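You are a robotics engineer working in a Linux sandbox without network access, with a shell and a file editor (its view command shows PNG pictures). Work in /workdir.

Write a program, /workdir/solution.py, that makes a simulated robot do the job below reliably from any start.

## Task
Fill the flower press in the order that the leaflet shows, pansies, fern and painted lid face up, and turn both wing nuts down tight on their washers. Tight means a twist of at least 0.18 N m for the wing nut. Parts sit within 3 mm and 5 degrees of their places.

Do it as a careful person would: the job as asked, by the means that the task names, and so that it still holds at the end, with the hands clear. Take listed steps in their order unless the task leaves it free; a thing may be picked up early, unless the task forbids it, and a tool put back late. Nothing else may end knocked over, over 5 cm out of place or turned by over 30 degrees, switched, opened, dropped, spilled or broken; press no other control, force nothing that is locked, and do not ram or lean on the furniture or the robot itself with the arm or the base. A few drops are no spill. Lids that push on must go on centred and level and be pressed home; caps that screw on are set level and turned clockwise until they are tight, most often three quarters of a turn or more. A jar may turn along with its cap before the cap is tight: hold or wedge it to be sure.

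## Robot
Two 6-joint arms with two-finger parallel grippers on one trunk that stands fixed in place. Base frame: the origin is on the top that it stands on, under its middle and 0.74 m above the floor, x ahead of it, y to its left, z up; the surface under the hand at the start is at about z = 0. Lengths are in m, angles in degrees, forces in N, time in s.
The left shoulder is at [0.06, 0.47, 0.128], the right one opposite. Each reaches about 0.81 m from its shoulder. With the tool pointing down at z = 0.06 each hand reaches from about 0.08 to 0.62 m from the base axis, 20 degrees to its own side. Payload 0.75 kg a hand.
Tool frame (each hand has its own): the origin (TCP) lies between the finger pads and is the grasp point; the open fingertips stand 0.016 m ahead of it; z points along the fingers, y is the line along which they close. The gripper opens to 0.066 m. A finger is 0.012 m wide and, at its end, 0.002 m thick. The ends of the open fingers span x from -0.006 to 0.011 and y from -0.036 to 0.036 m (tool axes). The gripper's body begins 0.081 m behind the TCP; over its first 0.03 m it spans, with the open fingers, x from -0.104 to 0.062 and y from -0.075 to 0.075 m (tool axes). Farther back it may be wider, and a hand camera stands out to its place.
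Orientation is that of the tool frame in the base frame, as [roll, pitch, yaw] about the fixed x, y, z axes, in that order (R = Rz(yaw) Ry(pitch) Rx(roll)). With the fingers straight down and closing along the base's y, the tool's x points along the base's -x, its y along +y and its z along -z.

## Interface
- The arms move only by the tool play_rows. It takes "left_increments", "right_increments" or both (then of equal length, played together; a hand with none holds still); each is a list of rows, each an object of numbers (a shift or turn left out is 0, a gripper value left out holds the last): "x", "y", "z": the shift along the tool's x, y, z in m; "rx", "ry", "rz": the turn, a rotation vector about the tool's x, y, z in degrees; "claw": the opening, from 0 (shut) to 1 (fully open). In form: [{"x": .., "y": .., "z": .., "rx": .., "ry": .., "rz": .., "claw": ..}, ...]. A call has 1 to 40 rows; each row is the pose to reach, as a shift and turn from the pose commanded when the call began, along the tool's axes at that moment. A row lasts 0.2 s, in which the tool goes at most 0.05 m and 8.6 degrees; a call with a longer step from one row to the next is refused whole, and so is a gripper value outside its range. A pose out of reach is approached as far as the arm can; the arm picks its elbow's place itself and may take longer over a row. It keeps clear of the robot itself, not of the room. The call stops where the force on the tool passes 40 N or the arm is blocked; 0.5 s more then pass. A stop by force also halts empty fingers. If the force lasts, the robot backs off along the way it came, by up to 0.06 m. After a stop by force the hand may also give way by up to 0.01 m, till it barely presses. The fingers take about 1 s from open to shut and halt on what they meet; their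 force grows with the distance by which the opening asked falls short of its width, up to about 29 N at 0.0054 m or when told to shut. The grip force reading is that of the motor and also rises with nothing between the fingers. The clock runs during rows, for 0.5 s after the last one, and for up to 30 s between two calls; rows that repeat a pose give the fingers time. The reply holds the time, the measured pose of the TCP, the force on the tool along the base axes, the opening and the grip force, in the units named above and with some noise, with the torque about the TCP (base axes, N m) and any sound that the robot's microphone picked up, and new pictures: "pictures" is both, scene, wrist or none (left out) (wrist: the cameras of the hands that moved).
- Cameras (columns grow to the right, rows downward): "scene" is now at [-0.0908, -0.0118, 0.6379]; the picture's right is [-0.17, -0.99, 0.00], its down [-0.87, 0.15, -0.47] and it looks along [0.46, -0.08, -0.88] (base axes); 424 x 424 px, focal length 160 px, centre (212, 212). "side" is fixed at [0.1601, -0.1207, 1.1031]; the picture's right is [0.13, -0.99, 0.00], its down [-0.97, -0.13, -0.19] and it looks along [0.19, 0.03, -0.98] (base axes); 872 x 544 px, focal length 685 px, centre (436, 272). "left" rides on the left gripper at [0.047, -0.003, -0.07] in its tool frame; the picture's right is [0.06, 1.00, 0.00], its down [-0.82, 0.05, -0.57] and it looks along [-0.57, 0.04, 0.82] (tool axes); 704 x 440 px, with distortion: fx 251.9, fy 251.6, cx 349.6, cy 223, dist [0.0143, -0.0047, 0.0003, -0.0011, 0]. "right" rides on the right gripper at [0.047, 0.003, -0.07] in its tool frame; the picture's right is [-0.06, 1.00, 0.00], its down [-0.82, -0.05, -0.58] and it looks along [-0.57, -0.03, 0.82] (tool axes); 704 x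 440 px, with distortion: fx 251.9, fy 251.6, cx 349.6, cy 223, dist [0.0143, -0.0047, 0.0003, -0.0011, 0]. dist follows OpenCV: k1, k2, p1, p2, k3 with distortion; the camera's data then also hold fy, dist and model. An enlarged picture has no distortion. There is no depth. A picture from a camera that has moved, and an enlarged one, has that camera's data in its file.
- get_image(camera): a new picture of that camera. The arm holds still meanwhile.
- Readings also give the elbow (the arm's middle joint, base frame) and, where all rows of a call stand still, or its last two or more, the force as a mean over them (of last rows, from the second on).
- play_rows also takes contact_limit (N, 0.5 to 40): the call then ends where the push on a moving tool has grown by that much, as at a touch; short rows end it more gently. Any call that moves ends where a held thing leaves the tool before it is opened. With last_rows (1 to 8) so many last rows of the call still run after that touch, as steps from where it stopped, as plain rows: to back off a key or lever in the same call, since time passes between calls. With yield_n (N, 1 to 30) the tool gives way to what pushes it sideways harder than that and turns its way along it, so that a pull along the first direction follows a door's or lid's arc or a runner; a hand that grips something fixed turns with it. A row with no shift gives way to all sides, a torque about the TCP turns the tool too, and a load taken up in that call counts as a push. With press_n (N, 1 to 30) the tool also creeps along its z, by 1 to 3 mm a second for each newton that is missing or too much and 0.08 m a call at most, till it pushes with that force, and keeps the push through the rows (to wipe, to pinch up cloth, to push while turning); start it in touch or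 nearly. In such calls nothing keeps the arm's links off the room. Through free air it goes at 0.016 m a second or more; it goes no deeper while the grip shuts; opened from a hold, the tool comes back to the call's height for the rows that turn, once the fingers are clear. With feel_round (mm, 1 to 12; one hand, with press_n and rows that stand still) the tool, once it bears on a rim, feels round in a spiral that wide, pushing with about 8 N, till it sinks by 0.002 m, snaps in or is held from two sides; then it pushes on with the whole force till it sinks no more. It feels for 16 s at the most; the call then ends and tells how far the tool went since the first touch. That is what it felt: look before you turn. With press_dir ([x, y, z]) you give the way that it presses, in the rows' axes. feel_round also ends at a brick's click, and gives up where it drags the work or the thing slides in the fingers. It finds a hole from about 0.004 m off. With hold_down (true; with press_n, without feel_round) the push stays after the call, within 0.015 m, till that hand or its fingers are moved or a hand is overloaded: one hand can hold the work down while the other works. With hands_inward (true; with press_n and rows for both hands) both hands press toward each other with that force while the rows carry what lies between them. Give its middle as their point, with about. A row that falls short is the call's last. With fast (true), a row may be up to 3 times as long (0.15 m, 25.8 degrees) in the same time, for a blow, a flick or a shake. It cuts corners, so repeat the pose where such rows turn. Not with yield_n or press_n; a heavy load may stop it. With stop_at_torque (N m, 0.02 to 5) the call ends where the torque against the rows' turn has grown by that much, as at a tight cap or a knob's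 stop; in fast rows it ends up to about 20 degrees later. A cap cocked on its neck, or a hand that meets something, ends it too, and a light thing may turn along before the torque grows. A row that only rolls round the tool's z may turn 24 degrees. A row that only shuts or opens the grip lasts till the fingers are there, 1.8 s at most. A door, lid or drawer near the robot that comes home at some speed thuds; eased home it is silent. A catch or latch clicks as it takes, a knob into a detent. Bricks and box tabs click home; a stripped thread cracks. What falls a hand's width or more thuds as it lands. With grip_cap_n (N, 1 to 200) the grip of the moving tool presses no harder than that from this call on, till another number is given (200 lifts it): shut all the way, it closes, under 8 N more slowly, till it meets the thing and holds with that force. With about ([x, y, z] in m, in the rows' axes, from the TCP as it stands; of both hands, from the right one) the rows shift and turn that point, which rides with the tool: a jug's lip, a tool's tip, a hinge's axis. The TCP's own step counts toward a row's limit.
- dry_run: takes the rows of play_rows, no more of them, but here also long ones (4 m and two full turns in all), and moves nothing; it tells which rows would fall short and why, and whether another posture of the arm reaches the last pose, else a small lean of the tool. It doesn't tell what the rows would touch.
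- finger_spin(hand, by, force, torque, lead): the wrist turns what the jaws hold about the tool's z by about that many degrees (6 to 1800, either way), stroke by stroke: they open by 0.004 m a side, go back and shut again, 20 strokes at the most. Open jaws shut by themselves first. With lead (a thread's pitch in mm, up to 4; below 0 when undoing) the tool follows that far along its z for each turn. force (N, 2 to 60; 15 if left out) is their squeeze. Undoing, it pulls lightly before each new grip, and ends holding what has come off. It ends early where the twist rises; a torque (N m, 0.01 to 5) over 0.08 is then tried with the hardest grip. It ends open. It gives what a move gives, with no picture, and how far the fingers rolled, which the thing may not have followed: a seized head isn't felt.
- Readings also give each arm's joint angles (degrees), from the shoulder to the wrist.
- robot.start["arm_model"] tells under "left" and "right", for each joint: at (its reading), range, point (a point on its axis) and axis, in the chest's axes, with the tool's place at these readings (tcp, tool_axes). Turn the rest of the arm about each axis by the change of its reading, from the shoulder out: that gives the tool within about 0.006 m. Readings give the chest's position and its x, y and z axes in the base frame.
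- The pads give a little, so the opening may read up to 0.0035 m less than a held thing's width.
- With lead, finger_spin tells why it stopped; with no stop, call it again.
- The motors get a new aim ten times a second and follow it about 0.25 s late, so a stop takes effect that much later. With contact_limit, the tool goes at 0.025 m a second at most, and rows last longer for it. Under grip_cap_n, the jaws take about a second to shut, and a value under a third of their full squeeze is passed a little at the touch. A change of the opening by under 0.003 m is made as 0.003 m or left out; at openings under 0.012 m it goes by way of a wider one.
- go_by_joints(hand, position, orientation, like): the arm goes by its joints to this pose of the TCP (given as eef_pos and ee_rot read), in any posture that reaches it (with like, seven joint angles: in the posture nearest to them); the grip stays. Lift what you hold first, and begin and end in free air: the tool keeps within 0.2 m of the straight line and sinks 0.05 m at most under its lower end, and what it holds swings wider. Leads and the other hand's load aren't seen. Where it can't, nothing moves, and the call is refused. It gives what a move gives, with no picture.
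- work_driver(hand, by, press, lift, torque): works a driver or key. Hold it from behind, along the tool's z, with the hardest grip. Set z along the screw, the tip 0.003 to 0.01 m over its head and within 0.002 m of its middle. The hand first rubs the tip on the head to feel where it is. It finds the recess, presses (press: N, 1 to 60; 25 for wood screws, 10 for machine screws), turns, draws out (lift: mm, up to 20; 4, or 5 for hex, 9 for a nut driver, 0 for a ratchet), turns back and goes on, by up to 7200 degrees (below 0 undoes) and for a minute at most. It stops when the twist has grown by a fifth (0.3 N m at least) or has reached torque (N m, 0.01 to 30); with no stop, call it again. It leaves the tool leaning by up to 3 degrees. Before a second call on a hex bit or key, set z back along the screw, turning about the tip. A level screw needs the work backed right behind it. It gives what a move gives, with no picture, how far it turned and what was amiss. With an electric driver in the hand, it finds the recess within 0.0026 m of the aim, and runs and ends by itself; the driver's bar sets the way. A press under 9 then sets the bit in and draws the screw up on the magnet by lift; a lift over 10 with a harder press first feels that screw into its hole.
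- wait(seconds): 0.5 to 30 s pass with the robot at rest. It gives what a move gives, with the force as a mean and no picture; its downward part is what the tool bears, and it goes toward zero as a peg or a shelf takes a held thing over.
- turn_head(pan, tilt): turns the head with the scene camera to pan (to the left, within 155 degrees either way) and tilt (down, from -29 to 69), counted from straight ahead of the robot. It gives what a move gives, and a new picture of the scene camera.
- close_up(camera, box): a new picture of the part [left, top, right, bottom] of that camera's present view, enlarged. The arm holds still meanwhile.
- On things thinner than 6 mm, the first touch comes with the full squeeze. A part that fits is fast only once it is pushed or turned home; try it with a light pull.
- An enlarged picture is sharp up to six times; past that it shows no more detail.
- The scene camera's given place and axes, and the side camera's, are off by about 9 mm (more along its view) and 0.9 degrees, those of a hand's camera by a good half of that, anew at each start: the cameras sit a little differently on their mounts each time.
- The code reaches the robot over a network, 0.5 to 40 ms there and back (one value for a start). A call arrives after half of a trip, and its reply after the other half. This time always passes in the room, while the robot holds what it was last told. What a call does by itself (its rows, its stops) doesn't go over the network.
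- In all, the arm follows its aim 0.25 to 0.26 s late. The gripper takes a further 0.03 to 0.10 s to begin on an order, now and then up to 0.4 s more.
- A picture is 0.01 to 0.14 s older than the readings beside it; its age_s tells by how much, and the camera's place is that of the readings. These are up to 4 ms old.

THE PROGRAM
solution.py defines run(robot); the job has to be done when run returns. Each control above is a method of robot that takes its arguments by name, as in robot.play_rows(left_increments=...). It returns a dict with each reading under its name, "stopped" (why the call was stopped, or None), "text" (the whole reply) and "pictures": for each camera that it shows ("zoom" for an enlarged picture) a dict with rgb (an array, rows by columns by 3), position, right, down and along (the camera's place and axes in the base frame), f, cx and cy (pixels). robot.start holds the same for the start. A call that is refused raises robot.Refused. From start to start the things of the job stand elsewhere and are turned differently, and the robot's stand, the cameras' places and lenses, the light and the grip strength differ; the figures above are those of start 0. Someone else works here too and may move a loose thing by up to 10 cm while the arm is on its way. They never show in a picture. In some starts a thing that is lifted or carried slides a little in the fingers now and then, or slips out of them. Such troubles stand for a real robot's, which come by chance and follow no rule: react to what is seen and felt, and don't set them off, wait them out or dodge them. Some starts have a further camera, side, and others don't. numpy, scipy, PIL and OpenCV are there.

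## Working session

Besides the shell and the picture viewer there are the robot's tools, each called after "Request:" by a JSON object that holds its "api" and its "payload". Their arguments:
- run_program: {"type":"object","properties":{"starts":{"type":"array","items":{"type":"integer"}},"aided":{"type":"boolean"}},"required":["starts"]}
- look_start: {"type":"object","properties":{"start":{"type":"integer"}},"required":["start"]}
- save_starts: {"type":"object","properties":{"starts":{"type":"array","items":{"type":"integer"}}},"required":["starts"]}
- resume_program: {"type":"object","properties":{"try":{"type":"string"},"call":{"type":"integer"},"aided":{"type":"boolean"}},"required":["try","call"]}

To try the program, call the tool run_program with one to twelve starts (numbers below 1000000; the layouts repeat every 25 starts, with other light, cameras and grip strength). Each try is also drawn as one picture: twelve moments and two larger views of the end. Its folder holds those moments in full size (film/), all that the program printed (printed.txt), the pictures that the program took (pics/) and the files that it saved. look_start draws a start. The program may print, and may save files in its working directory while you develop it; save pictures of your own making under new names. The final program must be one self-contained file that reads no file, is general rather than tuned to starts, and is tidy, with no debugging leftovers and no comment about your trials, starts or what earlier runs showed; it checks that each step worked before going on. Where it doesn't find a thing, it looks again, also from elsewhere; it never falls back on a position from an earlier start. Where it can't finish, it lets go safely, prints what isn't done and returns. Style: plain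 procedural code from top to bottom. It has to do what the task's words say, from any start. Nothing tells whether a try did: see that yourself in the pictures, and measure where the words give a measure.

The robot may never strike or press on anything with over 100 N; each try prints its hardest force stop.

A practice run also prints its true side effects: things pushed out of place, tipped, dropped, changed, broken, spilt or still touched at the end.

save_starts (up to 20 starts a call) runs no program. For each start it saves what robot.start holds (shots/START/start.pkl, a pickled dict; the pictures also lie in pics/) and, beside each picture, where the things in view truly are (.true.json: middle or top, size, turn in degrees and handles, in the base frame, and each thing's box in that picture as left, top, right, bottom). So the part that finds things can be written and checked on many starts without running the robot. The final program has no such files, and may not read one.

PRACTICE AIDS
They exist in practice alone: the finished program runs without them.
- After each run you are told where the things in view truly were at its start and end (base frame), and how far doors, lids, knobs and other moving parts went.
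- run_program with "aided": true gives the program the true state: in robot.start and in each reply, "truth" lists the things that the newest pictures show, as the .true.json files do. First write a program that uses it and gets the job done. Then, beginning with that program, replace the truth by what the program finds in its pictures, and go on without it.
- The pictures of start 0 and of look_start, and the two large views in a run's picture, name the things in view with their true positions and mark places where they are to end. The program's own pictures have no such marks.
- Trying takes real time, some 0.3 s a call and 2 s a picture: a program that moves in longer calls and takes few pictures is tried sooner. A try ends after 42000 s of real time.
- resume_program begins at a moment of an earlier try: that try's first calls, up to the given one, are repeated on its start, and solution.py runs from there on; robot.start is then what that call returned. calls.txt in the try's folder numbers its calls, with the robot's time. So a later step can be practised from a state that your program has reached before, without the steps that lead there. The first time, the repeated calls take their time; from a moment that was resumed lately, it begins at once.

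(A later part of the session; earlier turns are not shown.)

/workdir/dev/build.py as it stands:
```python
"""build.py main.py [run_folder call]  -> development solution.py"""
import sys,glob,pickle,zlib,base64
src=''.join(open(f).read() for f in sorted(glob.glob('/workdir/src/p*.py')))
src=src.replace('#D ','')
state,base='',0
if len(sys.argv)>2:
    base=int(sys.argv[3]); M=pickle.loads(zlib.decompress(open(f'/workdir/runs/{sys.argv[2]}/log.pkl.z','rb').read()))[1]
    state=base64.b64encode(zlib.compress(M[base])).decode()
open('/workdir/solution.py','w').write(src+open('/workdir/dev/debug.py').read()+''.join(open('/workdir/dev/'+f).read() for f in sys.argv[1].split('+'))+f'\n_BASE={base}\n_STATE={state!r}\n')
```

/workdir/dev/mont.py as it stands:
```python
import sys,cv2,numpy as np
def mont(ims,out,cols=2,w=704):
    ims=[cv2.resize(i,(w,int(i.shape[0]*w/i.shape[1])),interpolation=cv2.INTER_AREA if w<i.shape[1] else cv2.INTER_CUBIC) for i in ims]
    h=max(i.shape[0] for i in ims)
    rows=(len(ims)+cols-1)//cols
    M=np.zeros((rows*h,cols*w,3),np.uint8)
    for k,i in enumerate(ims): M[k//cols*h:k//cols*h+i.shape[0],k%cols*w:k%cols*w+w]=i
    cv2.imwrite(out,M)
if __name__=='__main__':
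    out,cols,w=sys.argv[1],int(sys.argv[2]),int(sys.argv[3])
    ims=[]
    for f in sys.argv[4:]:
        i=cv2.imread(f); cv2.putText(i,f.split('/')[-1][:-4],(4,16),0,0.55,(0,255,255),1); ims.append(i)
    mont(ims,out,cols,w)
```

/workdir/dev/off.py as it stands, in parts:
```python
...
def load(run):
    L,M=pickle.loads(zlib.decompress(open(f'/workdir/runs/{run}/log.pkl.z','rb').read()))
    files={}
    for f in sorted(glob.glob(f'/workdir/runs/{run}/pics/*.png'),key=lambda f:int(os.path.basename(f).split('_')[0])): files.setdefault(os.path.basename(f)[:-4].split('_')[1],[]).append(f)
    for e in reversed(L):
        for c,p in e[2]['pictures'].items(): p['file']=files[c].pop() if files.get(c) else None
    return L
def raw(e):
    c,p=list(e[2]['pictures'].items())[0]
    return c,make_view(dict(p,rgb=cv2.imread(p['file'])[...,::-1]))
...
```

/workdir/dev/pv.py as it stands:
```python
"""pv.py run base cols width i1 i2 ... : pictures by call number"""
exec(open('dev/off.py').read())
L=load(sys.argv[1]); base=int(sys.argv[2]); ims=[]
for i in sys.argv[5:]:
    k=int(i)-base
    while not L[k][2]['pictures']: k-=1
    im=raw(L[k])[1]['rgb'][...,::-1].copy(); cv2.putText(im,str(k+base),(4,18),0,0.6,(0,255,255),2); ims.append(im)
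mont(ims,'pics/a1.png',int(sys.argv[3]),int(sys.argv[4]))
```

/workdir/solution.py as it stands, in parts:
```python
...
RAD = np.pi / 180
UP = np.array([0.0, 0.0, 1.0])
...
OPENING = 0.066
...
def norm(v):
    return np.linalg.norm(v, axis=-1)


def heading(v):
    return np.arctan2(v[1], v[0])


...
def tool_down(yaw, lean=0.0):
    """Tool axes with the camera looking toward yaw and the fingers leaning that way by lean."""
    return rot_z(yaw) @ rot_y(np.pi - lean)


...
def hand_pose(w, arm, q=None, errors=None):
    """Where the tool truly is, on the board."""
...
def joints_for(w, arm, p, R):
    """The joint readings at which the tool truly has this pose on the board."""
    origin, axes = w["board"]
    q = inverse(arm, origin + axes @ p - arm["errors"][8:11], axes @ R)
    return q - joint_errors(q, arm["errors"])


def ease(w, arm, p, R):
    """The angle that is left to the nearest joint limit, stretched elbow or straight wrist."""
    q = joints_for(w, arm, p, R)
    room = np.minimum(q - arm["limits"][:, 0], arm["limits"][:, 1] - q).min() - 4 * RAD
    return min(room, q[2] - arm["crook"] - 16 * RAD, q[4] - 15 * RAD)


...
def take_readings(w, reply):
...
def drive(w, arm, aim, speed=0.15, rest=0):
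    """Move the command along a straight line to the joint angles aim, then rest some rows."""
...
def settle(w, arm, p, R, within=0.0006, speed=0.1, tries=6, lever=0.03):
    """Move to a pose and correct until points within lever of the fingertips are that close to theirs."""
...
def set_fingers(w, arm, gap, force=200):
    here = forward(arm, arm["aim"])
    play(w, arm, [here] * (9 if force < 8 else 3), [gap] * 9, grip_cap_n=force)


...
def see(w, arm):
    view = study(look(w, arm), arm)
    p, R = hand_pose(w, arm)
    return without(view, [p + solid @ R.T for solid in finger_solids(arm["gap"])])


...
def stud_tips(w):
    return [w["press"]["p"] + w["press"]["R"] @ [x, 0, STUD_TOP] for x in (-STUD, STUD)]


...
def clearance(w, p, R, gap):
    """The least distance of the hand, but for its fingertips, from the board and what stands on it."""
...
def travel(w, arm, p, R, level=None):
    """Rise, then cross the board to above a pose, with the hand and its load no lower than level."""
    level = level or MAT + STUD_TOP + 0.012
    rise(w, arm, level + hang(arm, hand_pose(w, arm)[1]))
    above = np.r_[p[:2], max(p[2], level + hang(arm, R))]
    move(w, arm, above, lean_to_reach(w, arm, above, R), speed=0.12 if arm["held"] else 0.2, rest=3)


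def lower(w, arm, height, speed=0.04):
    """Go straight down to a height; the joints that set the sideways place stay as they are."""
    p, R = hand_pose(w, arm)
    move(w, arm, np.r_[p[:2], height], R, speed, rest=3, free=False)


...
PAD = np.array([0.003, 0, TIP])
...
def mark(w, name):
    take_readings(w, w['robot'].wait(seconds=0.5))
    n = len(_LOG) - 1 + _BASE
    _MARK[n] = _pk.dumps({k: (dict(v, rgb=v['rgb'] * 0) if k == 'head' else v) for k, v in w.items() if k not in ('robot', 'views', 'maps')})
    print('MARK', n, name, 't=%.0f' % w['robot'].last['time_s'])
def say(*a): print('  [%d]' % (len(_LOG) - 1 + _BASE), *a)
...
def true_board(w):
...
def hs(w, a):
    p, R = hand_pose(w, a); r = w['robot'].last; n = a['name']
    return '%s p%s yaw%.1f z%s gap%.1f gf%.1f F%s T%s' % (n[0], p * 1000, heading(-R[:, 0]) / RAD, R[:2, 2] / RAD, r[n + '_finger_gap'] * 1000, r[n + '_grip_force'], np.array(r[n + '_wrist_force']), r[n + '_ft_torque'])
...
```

View /workdir/pics/a1.png

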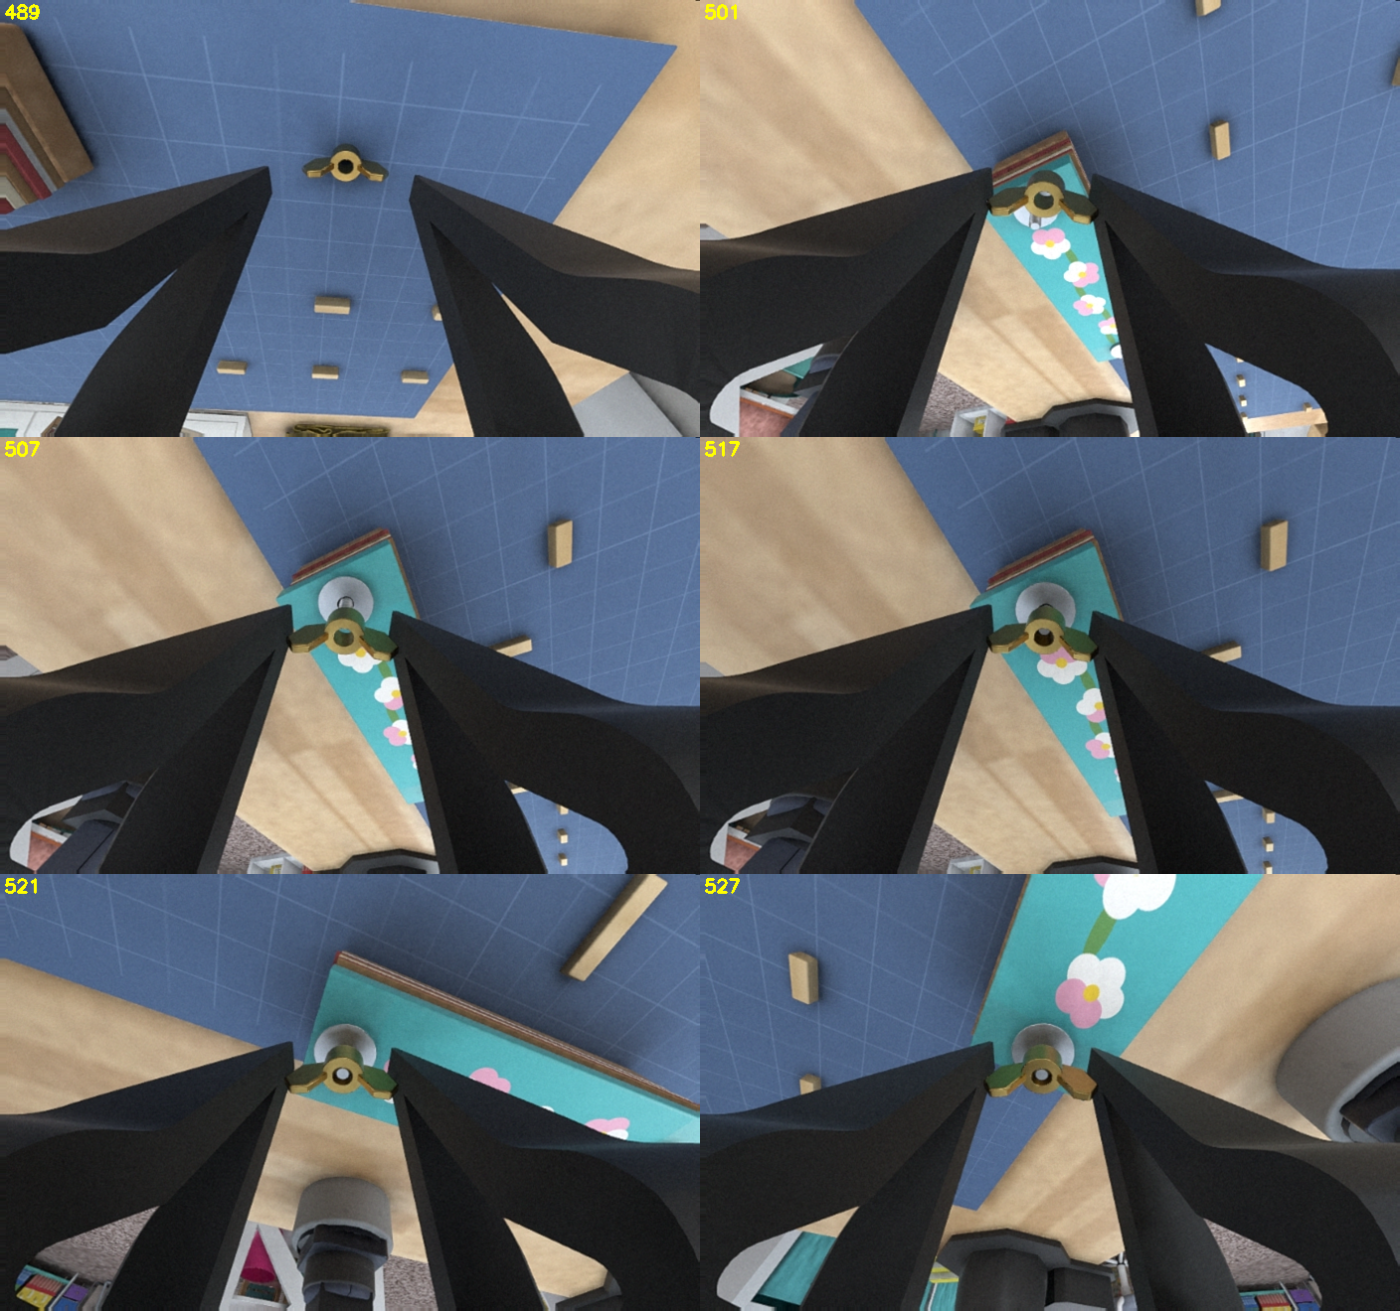

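```bash
cd /workdir && cat > dev/ns.py <<'EOF'
def nutstate(w, a, label):
    r = w['robot']; T = r.last.get('truth') or r.truth
    if not T: return say(label, hs(w, a))
    o, R = true_board(w); p = hand_pose(w, a)[0]
    N = sorted([(R.T @ (np.array(t['centre']) - o), t['yaw'], t['tilt']) for t in T if 'wing nut' in t['name']], key=lambda t: norm(t[0] - p))[:1]
    B = ['%s %.0f' % (R.T @ (np.array(t['centre']) - o) * 1000, t['yaw']) for t in T if 'press base' in t['name']]
    say(label, hs(w, a), 'q5 %.0f' % (a['q'][5] / RAD), *['%s %.0f t%.0f' % (n[0] * 1000, n[1], n[2]) for n in N], *B, r.last.get('sound', ''))
def extra(r): return [l for l in r['text'].split('\n') if not l.startswith(('left_', 'right_', 'chest', 'head'))]
EOF
cat > dev/e11.py <<'EOF'
def main(w, resumed):
    a = w['arms'][0]
    aim = a['aim'].copy(); aim[5] += 45 * RAD
    drive(w, a, aim); see(w, a); nutstate(w, a, 'turn')
    for k in range(4):
        r = take_readings(w, w['robot'].finger_spin(hand='left', by=720, force=15, torque=0.25, lead=1))
        print(extra(r)); see(w, a); nutstate(w, a, 'spin')
EOF
python3 dev/build.py ns.py+e11.py 019_start4 518 && python3 -m py_compile solution.py
```

```text
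(no output)
```

Request:
{"api": "resume_program", "payload": {"try": "019_start4", "call": 518, "aided": true}}

```text
start 4: the program ran to its end; ended at 966 s after 15 calls; force stops 0; side effects: press lid1 is still touched; picture: runs/020_start4/film.png
truly, at the start (base frame, m): flower press base middle [0.435, -0.114, 0.05], turned -56.0 degrees; corrugated card middle [0.373, 0.04, 0.023], turned -179.0 degrees; pansy blotter middle [0.378, -0.356, 0.023], turned -179.0 degrees; felt pad middle [0.377, -0.272, 0.023], turned -179.0 degrees; corrugated card middle [0.371, 0.208, 0.023], turned -179.0 degrees; fern blotter middle [0.372, 0.124, 0.023], turned -179.0 degrees; felt pad middle [0.37, 0.292, 0.023], turned -179.0 degrees; corrugated card middle [0.381, -0.524, 0.023], turned -179.0 degrees; painted press lid middle [0.38, -0.44, 0.027], turned -179.0 degrees; thick washer middle [0.284, -0.022, 0.023], turned 91.0 degrees; thick washer middle [0.287, -0.212, 0.023], turned 91.0 degrees; wing nut middle [0.195, -0.116, 0.02], turned 2.0 degrees; wing nut middle [0.206, 0.017, 0.02], turned 20.0 degrees; flower press project board middle [0.355, -0.116, 0.011], turned -89.0 degrees; flower press leaflet middle [0.675, -0.099, 0.133], turned -92.0 degrees; red cloth weight middle [0.663, 0.238, 0.05], turned 90.0 degrees
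truly, at the end (base frame, m): flower press base middle [0.201, -0.019, 0.05], turned -88.0 degrees; corrugated card middle [0.202, -0.02, 0.032], turned 92.0 degrees; pansy blotter middle [0.202, -0.02, 0.036], turned -88.0 degrees; felt pad middle [0.202, -0.018, 0.04], turned -88.0 degrees; corrugated card middle [0.202, -0.02, 0.044], turned -88.0 degrees; fern blotter middle [0.203, -0.02, 0.048], turned -88.0 degrees; felt pad middle [0.203, -0.02, 0.051], turned 92.0 degrees; corrugated card middle [0.203, -0.02, 0.055], turned -88.0 degrees; painted press lid middle [0.201, -0.018, 0.063], turned -87.0 degrees; thick washer middle [0.198, 0.061, 0.071], turned 32.0 degrees; thick washer middle [0.205, -0.099, 0.071], turned -177.0 degrees; wing nut middle [0.224, -0.216, 0.023], turned 70.0 degrees; wing nut middle [0.198, 0.061, 0.088], turned 31.0 degrees; flower press project board middle [0.355, -0.116, 0.011], turned -89.0 degrees
truly, parts that move: dress form turns from 0 (shut) to 360 (open) degrees: -0 at the start, -0 to -0 on the way, -0 at the end
  [521] turn l p[-146.   191.3   97.9] yaw-163.2 z[-1.1  2.9] gap33.2 gf13.6 F[-1.2  3.8  0.4] T[0.05, -0.13, -0.02] q5 93 [-145.7  191.2   89. ] -72 t0 [-144.8  111.2   50. ] -89 
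  [522] STOPPED the grip shut on nothing
['time_s: 905.6', 'fingers rolled: 240.0', 'strokes: 2', 'stopped: the grip shut on nothing']
  [524] spin l p[-143.7  189.7   89.2] yaw175.5 z[-0.8  3.6] gap10.6 gf12.3 F[ 1.3 -0.2 -0.5] T[-0.12, -0.02, -0.01] q5 115 [-150.7  190.3   88. ] 13 t0 [-149.8  110.3   50. ] -88 
  [525] STOPPED the grip shut on nothing
['time_s: 958.7', 'fingers rolled: 40.0', 'strokes: 1', 'stopped: the grip shut on nothing']
  [527] spin l p[-141.7  189.3   76.7] yaw-120.2 z[-0.3  4.1] gap34.0 gf13.1 F[1.3 2.3 4.1] T[-0.07, -0.01, -0.07] q5 50 [-154.9  179.4   88. ] 31 t0 [-152.9   99.3   50. ] -88 
  [528] STOPPED the jaws are shut, and hold nothing
['time_s: 961.9', 'fingers rolled: 0.0', 'strokes: 0', 'stopped: the jaws are shut, and hold nothing']
  [530] spin l p[-141.6  189.3   76.7] yaw-120.2 z[-0.3  4.1] gap33.8 gf13.5 F[0.3 1.9 4.7] T[-0.02, -0.01, -0.03] q5 50 [-154.9  179.4   88. ] 31 t0 [-152.9   99.3   50. ] -88 
  [531] STOPPED the jaws are shut, and hold nothing
['time_s: 965.1', 'fingers rolled: 0.0', 'strokes: 0', 'stopped: the jaws are shut, and hold nothing']
  [533] spin l p[-141.6  189.3   76.7] yaw-120.2 z[-0.3  4.1] gap33.6 gf12.2 F[0.1 1.8 4.2] T[-0.04, 0.0, -0.06] q5 50 [-154.9  179.4   88. ] 31 t0 [-152.9   99.3   50. ] -88
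```

```bash
cd /workdir && cat > dev/e11.py <<'EOF'
def rows(w, a, R, **kw):
    r = take_readings(w, w['robot'].play_rows(**{a['name'] + '_increments': R}, **kw))
    if r['stopped']: a['aim'][5] = a['q'][5]; print(extra(r))
    else: a['aim'][5] += R[-1].get('rz', 0) * RAD
    return r
def main(w, resumed):
    a = w['arms'][0]
    aim = a['aim'].copy(); aim[5] = 120 * RAD
    drive(w, a, aim, rest=2); nutstate(w, a, 'turn')
    a['held'] = None
    set_fingers(w, a, 0.048)
    lower(w, a, 0.093)
    aim = a['aim'].copy(); aim[5] -= 180 * RAD
    drive(w, a, aim, rest=2); see(w, a); nutstate(w, a, 'back')
    for k in range(24):
        R = [dict(claw=0)] * 2 + [dict(rz=float(z)) for z in np.r_[np.arange(1, 9) * 22.5, 180]]
        r = rows(w, a, R, stop_at_torque=0.12, grip_cap_n=20); nutstate(w, a, 'stroke %d' % k)
        if r['stopped']: break
        rows(w, a, [dict(claw=0.73)] * 2 + [dict(rz=-float(z)) for z in np.r_[np.arange(1, 9) * 22.5, 180]])
        if k in (8, 10, 12): mark(w, 'stroke')
    see(w, a); nutstate(w, a, 'stop')
    for k in range(6):
        rows(w, a, [dict(rz=5.0)] * 3); nutstate(w, a, 'more')
EOF
python3 dev/build.py ns.py+e11.py 019_start4 518 && python3 -m py_compile solution.py
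```

```text
(no output)
```

Request:
{"api": "resume_program", "payload": {"try": "019_start4", "call": 518, "aided": true}}

```text
start 4: the program ran to its end; ended at 909 s after 26 calls; force stops 0; side effects: press nut2 is still touched; picture: runs/021_start4/film.png
truly, at the start (base frame, m): flower press base middle [0.435, -0.114, 0.05], turned -56.0 degrees; corrugated card middle [0.373, 0.04, 0.023], turned -179.0 degrees; pansy blotter middle [0.378, -0.356, 0.023], turned -179.0 degrees; felt pad middle [0.377, -0.272, 0.023], turned -179.0 degrees; corrugated card middle [0.371, 0.208, 0.023], turned -179.0 degrees; fern blotter middle [0.372, 0.124, 0.023], turned -179.0 degrees; felt pad middle [0.37, 0.292, 0.023], turned -179.0 degrees; corrugated card middle [0.381, -0.524, 0.023], turned -179.0 degrees; painted press lid middle [0.38, -0.44, 0.027], turned -179.0 degrees; thick washer middle [0.284, -0.022, 0.023], turned 91.0 degrees; thick washer middle [0.287, -0.212, 0.023], turned 91.0 degrees; wing nut middle [0.195, -0.116, 0.02], turned 2.0 degrees; wing nut middle [0.206, 0.017, 0.02], turned 20.0 degrees; flower press project board middle [0.355, -0.116, 0.011], turned -89.0 degrees; flower press leaflet middle [0.675, -0.099, 0.133], turned -92.0 degrees; red cloth weight middle [0.663, 0.238, 0.05], turned 90.0 degrees
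truly, at the end (base frame, m): flower press base middle [0.202, -0.001, 0.05], turned -86.0 degrees; corrugated card middle [0.203, -0.002, 0.032], turned 94.0 degrees; pansy blotter middle [0.203, -0.002, 0.036], turned -86.0 degrees; felt pad middle [0.203, 0.0, 0.04], turned -86.0 degrees; corrugated card middle [0.203, -0.002, 0.044], turned -86.0 degrees; fern blotter middle [0.203, -0.002, 0.048], turned -86.0 degrees; felt pad middle [0.203, -0.002, 0.051], turned 94.0 degrees; corrugated card middle [0.203, -0.002, 0.055], turned -86.0 degrees; painted press lid middle [0.201, -0.002, 0.063], turned -86.0 degrees; thick washer middle [0.196, 0.079, 0.071], turned -11.0 degrees; thick washer middle [0.208, -0.081, 0.071], turned -176.0 degrees; wing nut middle [0.224, -0.216, 0.023], turned 70.0 degrees; wing nut middle [0.197, 0.079, 0.086], turned -37.0 degrees; flower press project board middle [0.355, -0.116, 0.011], turned -89.0 degrees
 0.05] q5 120 [-145.7  191.2   88. ] 89 t0 [-146.8  111.2   50. ] -89 
  [532] stroke 3 l p[-145.2  191.4   88.5] yaw170.7 z[-1.   3.1] gap30.6 gf17.5 F[-0.5  1.   0.5] T[-0.23, -0.21, 0.0] q5 120 [-146.7  191.3   88. ] -88 t1 [-146.8  111.2   51. ] -89 
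  [534] stroke 4 l p[-145.   191.9   88.2] yaw170.7 z[-1.1  3.2] gap30.4 gf16.5 F[-0.2  3.9 -0.6] T[-0.19, -0.24, 0.15] q5 120 [-144.7  191.2   88. ] 94 t1 [-146.8  111.2   51. ] -90 
  [536] STOPPED stopped in row 11 (left hand): the held thing left the tool; the commanded pose is now the measured one
['time_s: 900.0', "left joints allow a turn about the tool's z of: [50.0, -290.0]", 'stopped in row 11 (left hand): the held thing left the tool; the commanded pose is now the measured one']
  [536] stroke 5 l p[-146.6  190.4   88. ] yaw170.2 z[-1.2  3.1] gap16.0 gf17.3 F[-1.3  0.   0. ] T[0.07, 0.06, 0.01] q5 120 [-151.7  193.3   86. ] -50 t0 [-149.7  113.3   50. ] -88 
  [538] stop l p[-146.7  190.5   88.1] yaw170.2 z[-1.1  3.1] gap16.0 gf16.9 F[-0.7 -0.3 -0.5] T[-0.06, -0.05, 0.0] q5 120 [-151.7  193.3   86. ] -50 t0 [-149.7  113.3   50. ] -88 
  [539] more l p[-146.7  190.4   88.1] yaw165.8 z[-1.1  3. ] gap15.6 gf16.5 F[ 0.5 -1.5  0.5] T[0.02, 0.14, 0.06] q5 124 [-151.7  193.3   86. ] -51 t0 [-149.7  114.3   50. ] -88 
  [540] more l p[-146.5  190.1   88.3] yaw160.5 z[-1.1  3. ] gap15.2 gf15.7 F[ 0.6 -0.2 -0.1] T[-0.04, 0.01, 0.04] q5 130 [-151.7  194.3   86. ] -55 t0 [-149.7  114.3   50. ] -88 
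  [541] more l p[-146.3  190.2   88.7] yaw155.3 z[-1.1  3. ] gap14.4 gf22.7 F[ 0.5 -0.2 -0.2] T[-0.15, -0.02, -0.01] q5 135 [-151.7  194.3   86. ] -57 t0 [-149.7  114.3   50. ] -88 
  [542] more l p[-146.5  190.    88.7] yaw149.9 z[-1.2  2.8] gap12.8 gf19.1 F[ 1.6 -0.2  0.7] T[-0.1, 0.07, -0.03] q5 140 [-152.6  195.3   86. ] -57 t0 [-150.7  115.3   50. ] -87 
  [543] STOPPED stopped in row 3 (left hand): the held thing left the tool; the commanded pose is now the measured one
['time_s: 907.8', "left joints allow a turn about the tool's z of: [30.0, -320.0]", 'stopped in row 3 (left hand): the held thing left the tool; the commanded pose is now the measured one']
  [543] more l p[-146.   189.9   88.8] yaw145.4 z[-1.1  2.9] gap2.2 gf22.8 F[-0.8 -0.1 -0.2] T[-0.05, 0.03, 0.04] q5 145 [-156.6  196.4   86. ] -33 t0 [-151.7  116.3   50. ] -86 
  [544] more l p[-146.   189.9   88.8] yaw140.9 z[-1.   2.9] gap2.2 gf23.2 F[ 0.9 -1.4  0. ] T[0.08, 0.08, 0.09] q5 149 [-155.6  197.4   86. ] -37 t0 [-151.7  117.3   50. ] -86
```

```bash
cd /workdir && head -8 runs/021_start4/printed.txt; python3 dev/pv.py 021_start4 518 2 700 525 538
```

```text
  [519] turn l p[-146.1  191.1   97.9] yaw170.4 z[-1.2  2.8] gap33.2 gf13.0 F[-0.2 -0.6 -0.6] T[0.07, -0.08, -0.01] q5 120 [-145.7  191.2   89. ] -98 t0 [-144.8  111.2   50. ] -89 
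  [525] back l p[-146.6  191.1   89.9] yaw-9.8 z[-1.1  2.9] gap48.2 gf0.0 F[-0.5  2.5  0.5] T[-0.02, 0.02, 0.02] q5 -60 [-145.7  191.2   89. ] -98 t0 [-144.8  111.2   50. ] -89 
  [526] stroke 0 l p[-145.4  192.5   88.7] yaw170.6 z[-1.1  3.1] gap30.8 gf17.8 F[ 0.8 -0.9  1.1] T[0.29, -0.02, 0.0] q5 120 [-145.7  192.2   89. ] 85 t0 [-145.8  112.2   50. ] -89 
  [528] stroke 1 l p[-145.5  192.3   89. ] yaw170.6 z[-1.1  3.1] gap30.8 gf17.2 F[-0.8  3.2 -0.3] T[0.05, -0.15, 0.06] q5 120 [-145.7  191.2   89. ] -93 t0 [-145.8  111.2   51. ] -89 
  [530] stroke 2 l p[-145.6  191.8   88.4] yaw170.8 z[-1.2  3.2] gap30.6 gf17.6 F[ 1.  -2.6  1. ] T[0.22, 0.02, 0.05] q5 120 [-145.7  191.2   88. ] 89 t0 [-146.8  111.2   50. ] -89 
  [532] stroke 3 l p[-145.2  191.4   88.5] yaw170.7 z[-1.   3.1] gap30.6 gf17.5 F[-0.5  1.   0.5] T[-0.23, -0.21, 0.0] q5 120 [-146.7  191.3   88. ] -88 t1 [-146.8  111.2   51. ] -89 
  [534] stroke 4 l p[-145.   191.9   88.2] yaw170.7 z[-1.1  3.2] gap30.4 gf16.5 F[-0.2  3.9 -0.6] T[-0.19, -0.24, 0.15] q5 120 [-144.7  191.2   88. ] 94 t1 [-146.8  111.2   51. ] -90 
  [536] STOPPED stopped in row 11 (left hand): the held thing left the tool; the commanded pose is now the measured one
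```

View /workdir/pics/a1.png

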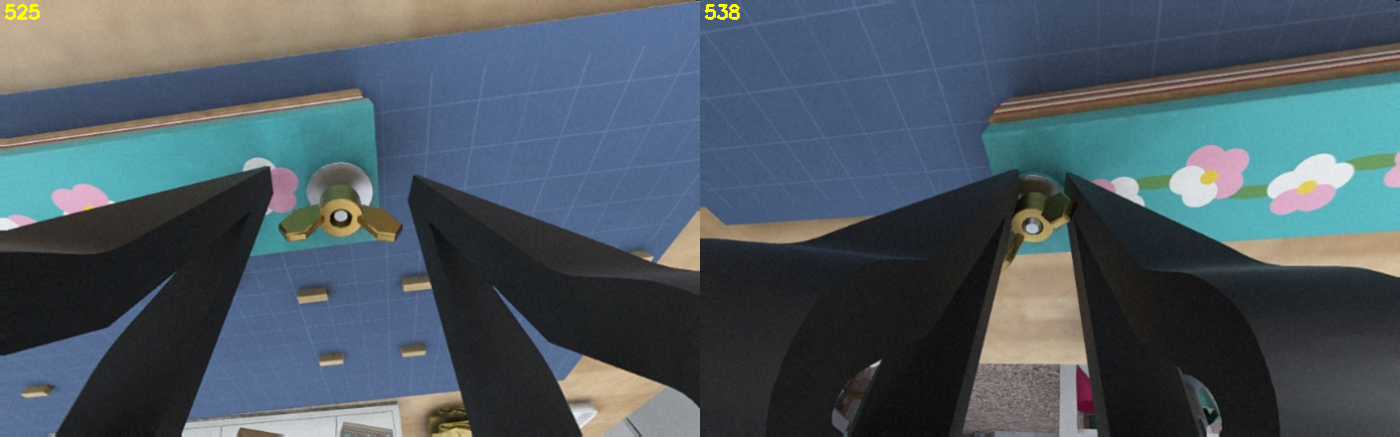

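```bash
cd /workdir && cat >> dev/ns.py <<'EOF'
def rows(w, a, R, **kw):
    r = take_readings(w, w['robot'].play_rows(**{a['name'] + '_increments': R}, **kw))
    if r['stopped']: a['aim'] = a['q'].copy(); print(extra(r))
    else: a['aim'][5] += R[-1].get('rz', 0) * RAD
    return r
EOF
cat > dev/e11.py <<'EOF'
def main(w, resumed):
    a = w['arms'][0]
    aim = a['aim'].copy(); aim[5] = 120 * RAD
    drive(w, a, aim, rest=2); nutstate(w, a, 'turn')
    a['held'] = None
    set_fingers(w, a, 0.048)
    tip = stud_tips(w)[1]
    R = tool_down(heading(-hand_pose(w, a)[1][:, 0]) + 135 * RAD)
    settle(w, a, np.r_[tip[:2], 0.092], R, lever=0)
    see(w, a); nutstate(w, a, 'back'); mark(w, 'ready')
    for k in range(24):
        R = [dict(claw=0.017 / OPENING)] * 2 + [dict(rz=float(z)) for z in np.r_[np.arange(1, 9) * 22.5, 180]]
        if k == 0: R = R[:8]
        r = rows(w, a, R, stop_at_torque=0.12, grip_cap_n=200); nutstate(w, a, 'stroke %d' % k)
        if r['stopped']: break
        if k == 1: see(w, a)
        rows(w, a, [dict(claw=0.73)] * 2 + [dict(rz=-float(z)) for z in np.r_[np.arange(1, 9) * 22.5, 180]])
        if k in (10, 12): mark(w, 'stroke')
    see(w, a); nutstate(w, a, 'stop')
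EOF
python3 dev/build.py ns.py+e11.py 019_start4 518 && python3 -m py_compile solution.py
```

```text
(no output)
```

Request:
{"api": "resume_program", "payload": {"try": "019_start4", "call": 518, "aided": true}}

```text
start 4: the program ran to its end; ended at 900 s after 24 calls; force stops 0; side effects: none; picture: runs/022_start4/film.png
truly, at the start (base frame, m): flower press base middle [0.435, -0.114, 0.05], turned -56.0 degrees; corrugated card middle [0.373, 0.04, 0.023], turned -179.0 degrees; pansy blotter middle [0.378, -0.356, 0.023], turned -179.0 degrees; felt pad middle [0.377, -0.272, 0.023], turned -179.0 degrees; corrugated card middle [0.371, 0.208, 0.023], turned -179.0 degrees; fern blotter middle [0.372, 0.124, 0.023], turned -179.0 degrees; felt pad middle [0.37, 0.292, 0.023], turned -179.0 degrees; corrugated card middle [0.381, -0.524, 0.023], turned -179.0 degrees; painted press lid middle [0.38, -0.44, 0.027], turned -179.0 degrees; thick washer middle [0.284, -0.022, 0.023], turned 91.0 degrees; thick washer middle [0.287, -0.212, 0.023], turned 91.0 degrees; wing nut middle [0.195, -0.116, 0.02], turned 2.0 degrees; wing nut middle [0.206, 0.017, 0.02], turned 20.0 degrees; flower press project board middle [0.355, -0.116, 0.011], turned -89.0 degrees; flower press leaflet middle [0.675, -0.099, 0.133], turned -92.0 degrees; red cloth weight middle [0.663, 0.238, 0.05], turned 90.0 degrees
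truly, at the end (base frame, m): flower press base middle [0.205, -0.005, 0.05], turned -98.0 degrees; corrugated card middle [0.205, -0.006, 0.032], turned 82.0 degrees; pansy blotter middle [0.205, -0.006, 0.036], turned -98.0 degrees; felt pad middle [0.206, -0.004, 0.04], turned -98.0 degrees; corrugated card middle [0.206, -0.005, 0.044], turned -98.0 degrees; fern blotter middle [0.206, -0.006, 0.048], turned -97.0 degrees; felt pad middle [0.206, -0.006, 0.051], turned 83.0 degrees; corrugated card middle [0.206, -0.006, 0.055], turned -97.0 degrees; painted press lid middle [0.204, -0.006, 0.063], turned -97.0 degrees; thick washer middle [0.215, 0.074, 0.071], turned -6.0 degrees; thick washer middle [0.195, -0.085, 0.071], turned 173.0 degrees; wing nut middle [0.224, -0.216, 0.023], turned 70.0 degrees; wing nut middle [0.215, 0.075, 0.086], turned 3.0 degrees; flower press project board middle [0.355, -0.116, 0.011], turned -89.0 degrees
  [519] turn l p[-146.2  191.2   97.8] yaw170.5 z[-1.1  2.8] gap33.2 gf13.1 F[-0.2 -0.7 -0.6] T[0.08, -0.08, -0.01] q5 120 [-145.7  191.2   89. ] -98 t0 [-144.8  111.2   50. ] -89 
  [524] back l p[-145.1  192.    91.7] yaw-54.6 z[-0.5  0.1] gap48.2 gf0.1 F[ 3.5 -9.8 -1.1] T[-0.04, -0.11, -0.08] q5 -15 [-145.7  191.2   89. ] -98 t0 [-144.8  111.2   50. ] -89 
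MARK 525 ready t=857
  [526] stroke 0 l p[-145.5  193.2   92.2] yaw171.3 z[-0.9  0.1] gap16.6 gf2.5 F[ 3.2 -6.5 -4.1] T[-0.01, 0.01, 0.08] q5 120 [-146.7  191.3   88. ] -150 t0 [-145.8  111.2   50. ] -89 
  [528] stroke 1 l p[-146.1  193.6   93.3] yaw171.4 z[-0.8  0.1] gap17.2 gf0.8 F[ 1.8 -3.4 -3.5] T[-0.03, 0.04, 0.07] q5 120 [-142.7  194.2   88. ] 32 t0 [-143.7  114.2   50. ] -90 
  [532] stroke 2 l p[-145.6  193.5   94.2] yaw171.0 z[-0.7  0. ] gap17.0 gf2.5 F[ 0.7 -5.  -3.6] T[-0.03, -0.07, 0.03] q5 120 [-151.7  191.3   88. ] -149 t0 [-150.8  111.3   50. ] -89 
  [534] stroke 3 l p[-145.6  193.7   95.4] yaw170.9 z[-0.5  0. ] gap15.6 gf1.2 F[-0.3 -0.1 -2.4] T[-0.16, 0.02, 0.05] q5 120 [-141.7  193.2   87. ] 30 t0 [-147.7  114.3   50. ] -93 
  [536] stroke 4 l p[-145.7  193.6   96. ] yaw171.0 z[-0.5  0. ] gap16.8 gf2.6 F[ 2.  -6.1 -1.3] T[0.26, 0.07, 0.04] q5 120 [-151.7  191.3   87. ] -153 t0 [-153.8  111.3   50. ] -91 
  [538] stroke 5 l p[-146.1  193.8   96.2] yaw171.0 z[-0.6 -0.1] gap17.2 gf1.4 F[-2.4  6.2 -5.3] T[-0.33, -0.15, 0.04] q5 120 [-141.7  194.2   86. ] 33 t0 [-150.7  115.3   50. ] -95 
  [540] STOPPED stopped in row 2 (left hand): the held thing left the tool; the commanded pose is now the measured one
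['time_s: 898.8', "left joints allow a turn about the tool's z of: [230.0, -110.0]", 'stopped in row 2 (left hand): the held thing left the tool; the commanded pose is now the measured one']
  [540] stroke 6 l p[-146.3  193.8   96.8] yaw-9.4 z[-0.5 -0.1] gap16.6 gf1.2 F[-0.5  0.6 -1.8] T[0.03, 0.1, 0.02] q5 -60 [-137.7  193.1   86. ] 3 t0 [-148.7  113.3   50. ] -98 
  [542] stop l p[-146.   193.7   96.8] yaw-9.4 z[-0.5 -0.1] gap17.6 gf0.1 F[ 0.1  0.9 -1.4] T[-0.06, -0.04, 0.0] q5 -60 [-137.7  193.1   86. ] 3 t0 [-148.7  113.3   50. ] -98
```

```bash
cd /workdir && python3 dev/pv.py 022_start4 518 2 700 524 530 542; python3 - <<'EOF'
exec(open('/workdir/dev/off.py').read())
L=load('022_start4'); ims=[]
for i in (524,530,542):
    im=raw(L[i-518])[1]['rgb'][130:330,250:450,::-1]; ims.append(cv2.resize(im,None,fx=3,fy=3,interpolation=cv2.INTER_CUBIC))
mont(ims,'/workdir/pics/a1.png',3,500)
EOF
```

```text
(no output)
```

View /workdir/pics/a1.png

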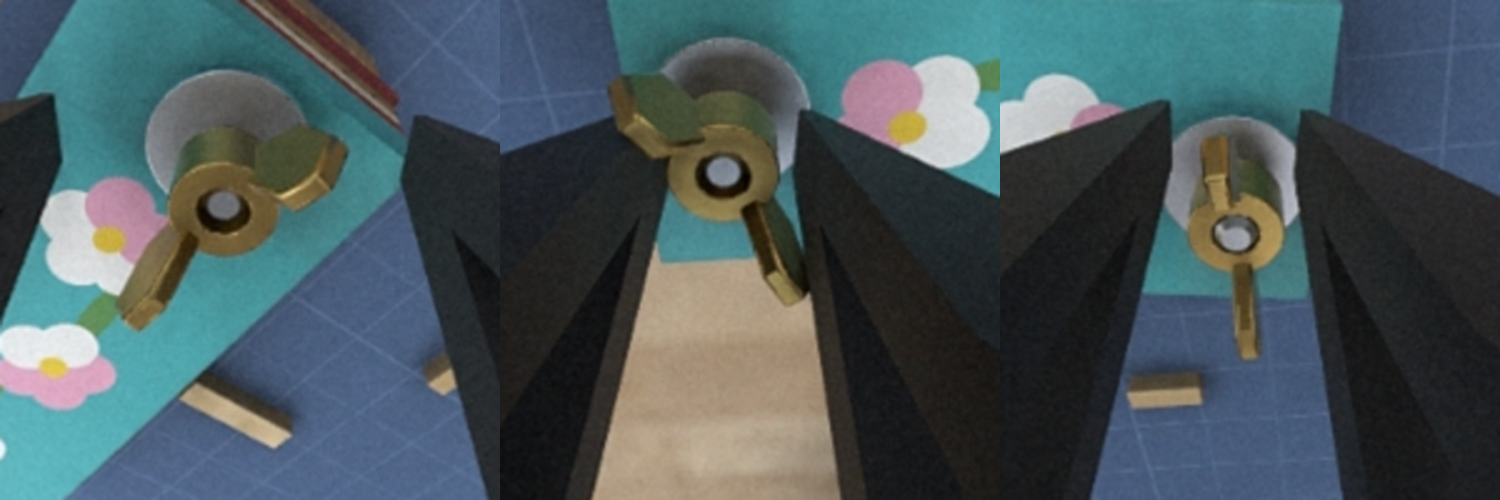

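```bash
cd /workdir && cat > dev/e11.py <<'EOF'
def hold_press(w, arm):
    press = w["press"]
    R = press["R"] @ tool_down(np.pi * (arm["side"] < 0), -20 * RAD)
    p = press["p"] + press["R"] @ [0.075 * arm["side"], 0, 0.008] - R @ PAD
    say('hold', ease(w, arm, p, R) / RAD, clearance(w, p, R, OPENING) * 1000, joints_for(w, arm, p, R) / RAD)
    set_fingers(w, arm, OPENING)
    travel(w, arm, p, R)
    settle(w, arm, p + 0.06 * UP, R, within=0.0015, tries=3)
    lower(w, arm, p[2])
    set_fingers(w, arm, 0, 20)
    say('holding', hs(w, arm))
def main(w, resumed):
    a, b = w['arms']
    w['maps'] = dict(tops=np.zeros((0, 3)))
    aim = a['aim'].copy(); aim[5] = 120 * RAD
    drive(w, a, aim, rest=2); nutstate(w, a, 'turn')
    hold_press(w, b)
    a['held'] = None
    set_fingers(w, a, 0.048)
    tip = stud_tips(w)[1]
    R = tool_down(heading(-hand_pose(w, a)[1][:, 0]) + 90 * RAD)
    settle(w, a, np.r_[tip[:2], 0.099], R, lever=0); lower(w, a, 0.091)
    see(w, a); nutstate(w, a, 'back'); mark(w, 'ready')
    for k in range(13):
        R = [dict(claw=0.019 / OPENING)] * 2 + [dict(rz=float(z)) for z in np.r_[np.arange(1, 11) * 22.2, 222]]
        if k == 0: R = R[:2] + [dict(rz=float(z)) for z in np.r_[np.arange(1, 5) * 22.5, 90]]
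        r = rows(w, a, R, stop_at_torque=0.12, grip_cap_n=200); nutstate(w, a, 'stroke %d' % k)
        if r['stopped']: break
        if k == 1: see(w, a)
        rows(w, a, [dict(claw=0.73)] * 2 + [dict(rz=-float(z)) for z in np.r_[np.arange(1, 11) * 22.2, 222]])
        if k in (10, 11, 12): mark(w, 'stroke')
    see(w, a); nutstate(w, a, 'stop')
EOF
python3 dev/build.py ns.py+e11.py 019_start4 518 && python3 -m py_compile solution.py
```

```text
(no output)
```

Request:
{"api": "resume_program", "payload": {"try": "019_start4", "call": 518, "aided": true}}

```text
start 4: the program ran to its end; ended at 895 s after 24 calls; force stops 0; side effects: press base is still touched; press card1 is still touched; picture: runs/023_start4/film.png
truly, at the start (base frame, m): flower press base middle [0.435, -0.114, 0.05], turned -56.0 degrees; corrugated card middle [0.373, 0.04, 0.023], turned -179.0 degrees; pansy blotter middle [0.378, -0.356, 0.023], turned -179.0 degrees; felt pad middle [0.377, -0.272, 0.023], turned -179.0 degrees; corrugated card middle [0.371, 0.208, 0.023], turned -179.0 degrees; fern blotter middle [0.372, 0.124, 0.023], turned -179.0 degrees; felt pad middle [0.37, 0.292, 0.023], turned -179.0 degrees; corrugated card middle [0.381, -0.524, 0.023], turned -179.0 degrees; painted press lid middle [0.38, -0.44, 0.027], turned -179.0 degrees; thick washer middle [0.284, -0.022, 0.023], turned 91.0 degrees; thick washer middle [0.287, -0.212, 0.023], turned 91.0 degrees; wing nut middle [0.195, -0.116, 0.02], turned 2.0 degrees; wing nut middle [0.206, 0.017, 0.02], turned 20.0 degrees; flower press project board middle [0.355, -0.116, 0.011], turned -89.0 degrees; flower press leaflet middle [0.675, -0.099, 0.133], turned -92.0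 degrees; red cloth weight middle [0.663, 0.238, 0.05], turned 90.0 degrees
truly, at the end (base frame, m): flower press base middle [0.208, -0.007, 0.05], turned -89.0 degrees; corrugated card middle [0.208, -0.008, 0.032], turned 90.0 degrees; pansy blotter middle [0.208, -0.008, 0.036], turned -90.0 degrees; felt pad middle [0.208, -0.006, 0.04], turned -90.0 degrees; corrugated card middle [0.208, -0.008, 0.044], turned -90.0 degrees; fern blotter middle [0.209, -0.008, 0.048], turned -89.0 degrees; corrugated card middle [0.209, -0.008, 0.055], turned -89.0 degrees; painted press lid middle [0.207, -0.007, 0.063], turned -89.0 degrees; thick washer middle [0.206, 0.073, 0.071], turned -125.0 degrees; thick washer middle [0.209, -0.087, 0.071], turned 179.0 degrees; wing nut middle [0.224, -0.216, 0.023], turned 70.0 degrees; wing nut middle [0.207, 0.073, 0.087], turned -150.0 degrees; flower press project board middle [0.355, -0.116, 0.011], turned -89.0 degrees
  [519] turn l p[-146.2  191.2   97.8] yaw170.5 z[-1.1  2.8] gap33.2 gf13.1 F[-0.2 -0.7 -0.6] T[0.08, -0.08, -0.01] q5 120 [-145.7  191.2   89. ] -98 t0 [-144.8  111.2   50. ] -89 
  [519] hold 19.352857420490576 7.999999999999983 [ 65.1  11.3 117.8  13.8  34.4 145.9]
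  [524] holding r p[-145.4   28.7   34.1] yaw-89.6 z[ 0.1 19.6] gap53.6 gf18.4 F[2.  1.4 8.3] T[-0.35, 0.1, 0.1]
  [530] back l p[-144.9  190.7   91. ] yaw-99.1 z[-0.5 -0.1] gap48.2 gf0.1 F[-0.6 -1.4  4.2] T[0.3, 0.05, 0.02] q5 30 [-146.7  191.3   89. ] -98 t0 [-145.8  111.2   50. ] -89 
MARK 531 ready t=870
  [532] stroke 0 l p[-146.1  190.8   89.9] yaw171.6 z[-0.7  0.1] gap19.4 gf0.8 F[-2.2  2.8  2. ] T[-0.12, -0.01, 0.1] q5 119 [-145.7  191.2   88. ] -151 t0 [-145.8  111.2   50. ] -89 
  [534] stroke 1 l p[-146.1  192.    88.6] yaw171.3 z[-0.6  0.3] gap19.2 gf0.4 F[-1.9 -0.2  4.2] T[0.06, -0.06, 0.05] q5 119 [-145.7  191.2   88. ] 31 t0 [-145.8  111.2   50. ] -89 
  [538] stroke 2 l p[-145.2  191.7   88.7] yaw171.8 z[-0.7  0.2] gap19.2 gf0.0 F[-0.3  1.5  5.8] T[0.18, 0.09, 0.11] q5 119 [-145.7  191.2   87. ] -150 t0 [-145.8  111.2   50. ] -89 
  [540] STOPPED stopped in row 1 (left hand): the held thing left the tool; the commanded pose is now the measured one
['time_s: 893.5', "left joints allow a turn about the tool's z of: [270.0, -70.0]", 'stopped in row 1 (left hand): the held thing left the tool; the commanded pose is now the measured one']
  [540] stroke 3 l p[-145.6  190.7   89.9] yaw33.1 z[-0.6 -0.1] gap19.4 gf0.1 F[-0.3  0.2 -0.8] T[-0.1, -0.04, 0.01] q5 -102 [-145.7  191.2   87. ] -150 t0 [-145.8  111.2   50. ] -89 
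  [542] stop l p[-145.4  190.8   89.9] yaw33.1 z[-0.6 -0.1] gap19.4 gf0.0 F[-0.1  0.5 -0.5] T[-0.09, -0.01, 0.01] q5 -102 [-145.7  191.2   87. ] -150 t0 [-145.8  111.2   50. ] -89
```

```bash
cd /workdir && cat > dev/e11.py <<'EOF'
def main(w, resumed):
    a, b = w['arms']
    for k in range(20):
        set_fingers(w, a, 0.019)
        R = [dict(rz=float(z)) for z in np.r_[np.arange(1, 11) * 22.2, 222]]
        if k == 0: R = [dict(rz=float(z)) for z in np.r_[np.arange(1, 5) * 22.5, 90]]
        r = rows(w, a, R, stop_at_torque=0.12)
        if k > 8 or r['stopped']: nutstate(w, a, 'stroke %d' % k)
        if r['stopped']: break
        rows(w, a, [dict(claw=0.73)] * 2 + [dict(rz=-float(z)) for z in np.r_[np.arange(1, 11) * 22.2, 222]])
        if k > 10: mark(w, 'stroke')
    see(w, a); nutstate(w, a, 'stop')
    for k in range(8):
        if a['q'][5] > 165 * RAD: break
        rows(w, a, [dict(rz=6.0)] * 3); nutstate(w, a, 'more')
    see(w, a)
EOF
python3 dev/build.py ns.py+e11.py 023_start4 531 && python3 -m py_compile solution.py
```

```text
(no output)
```

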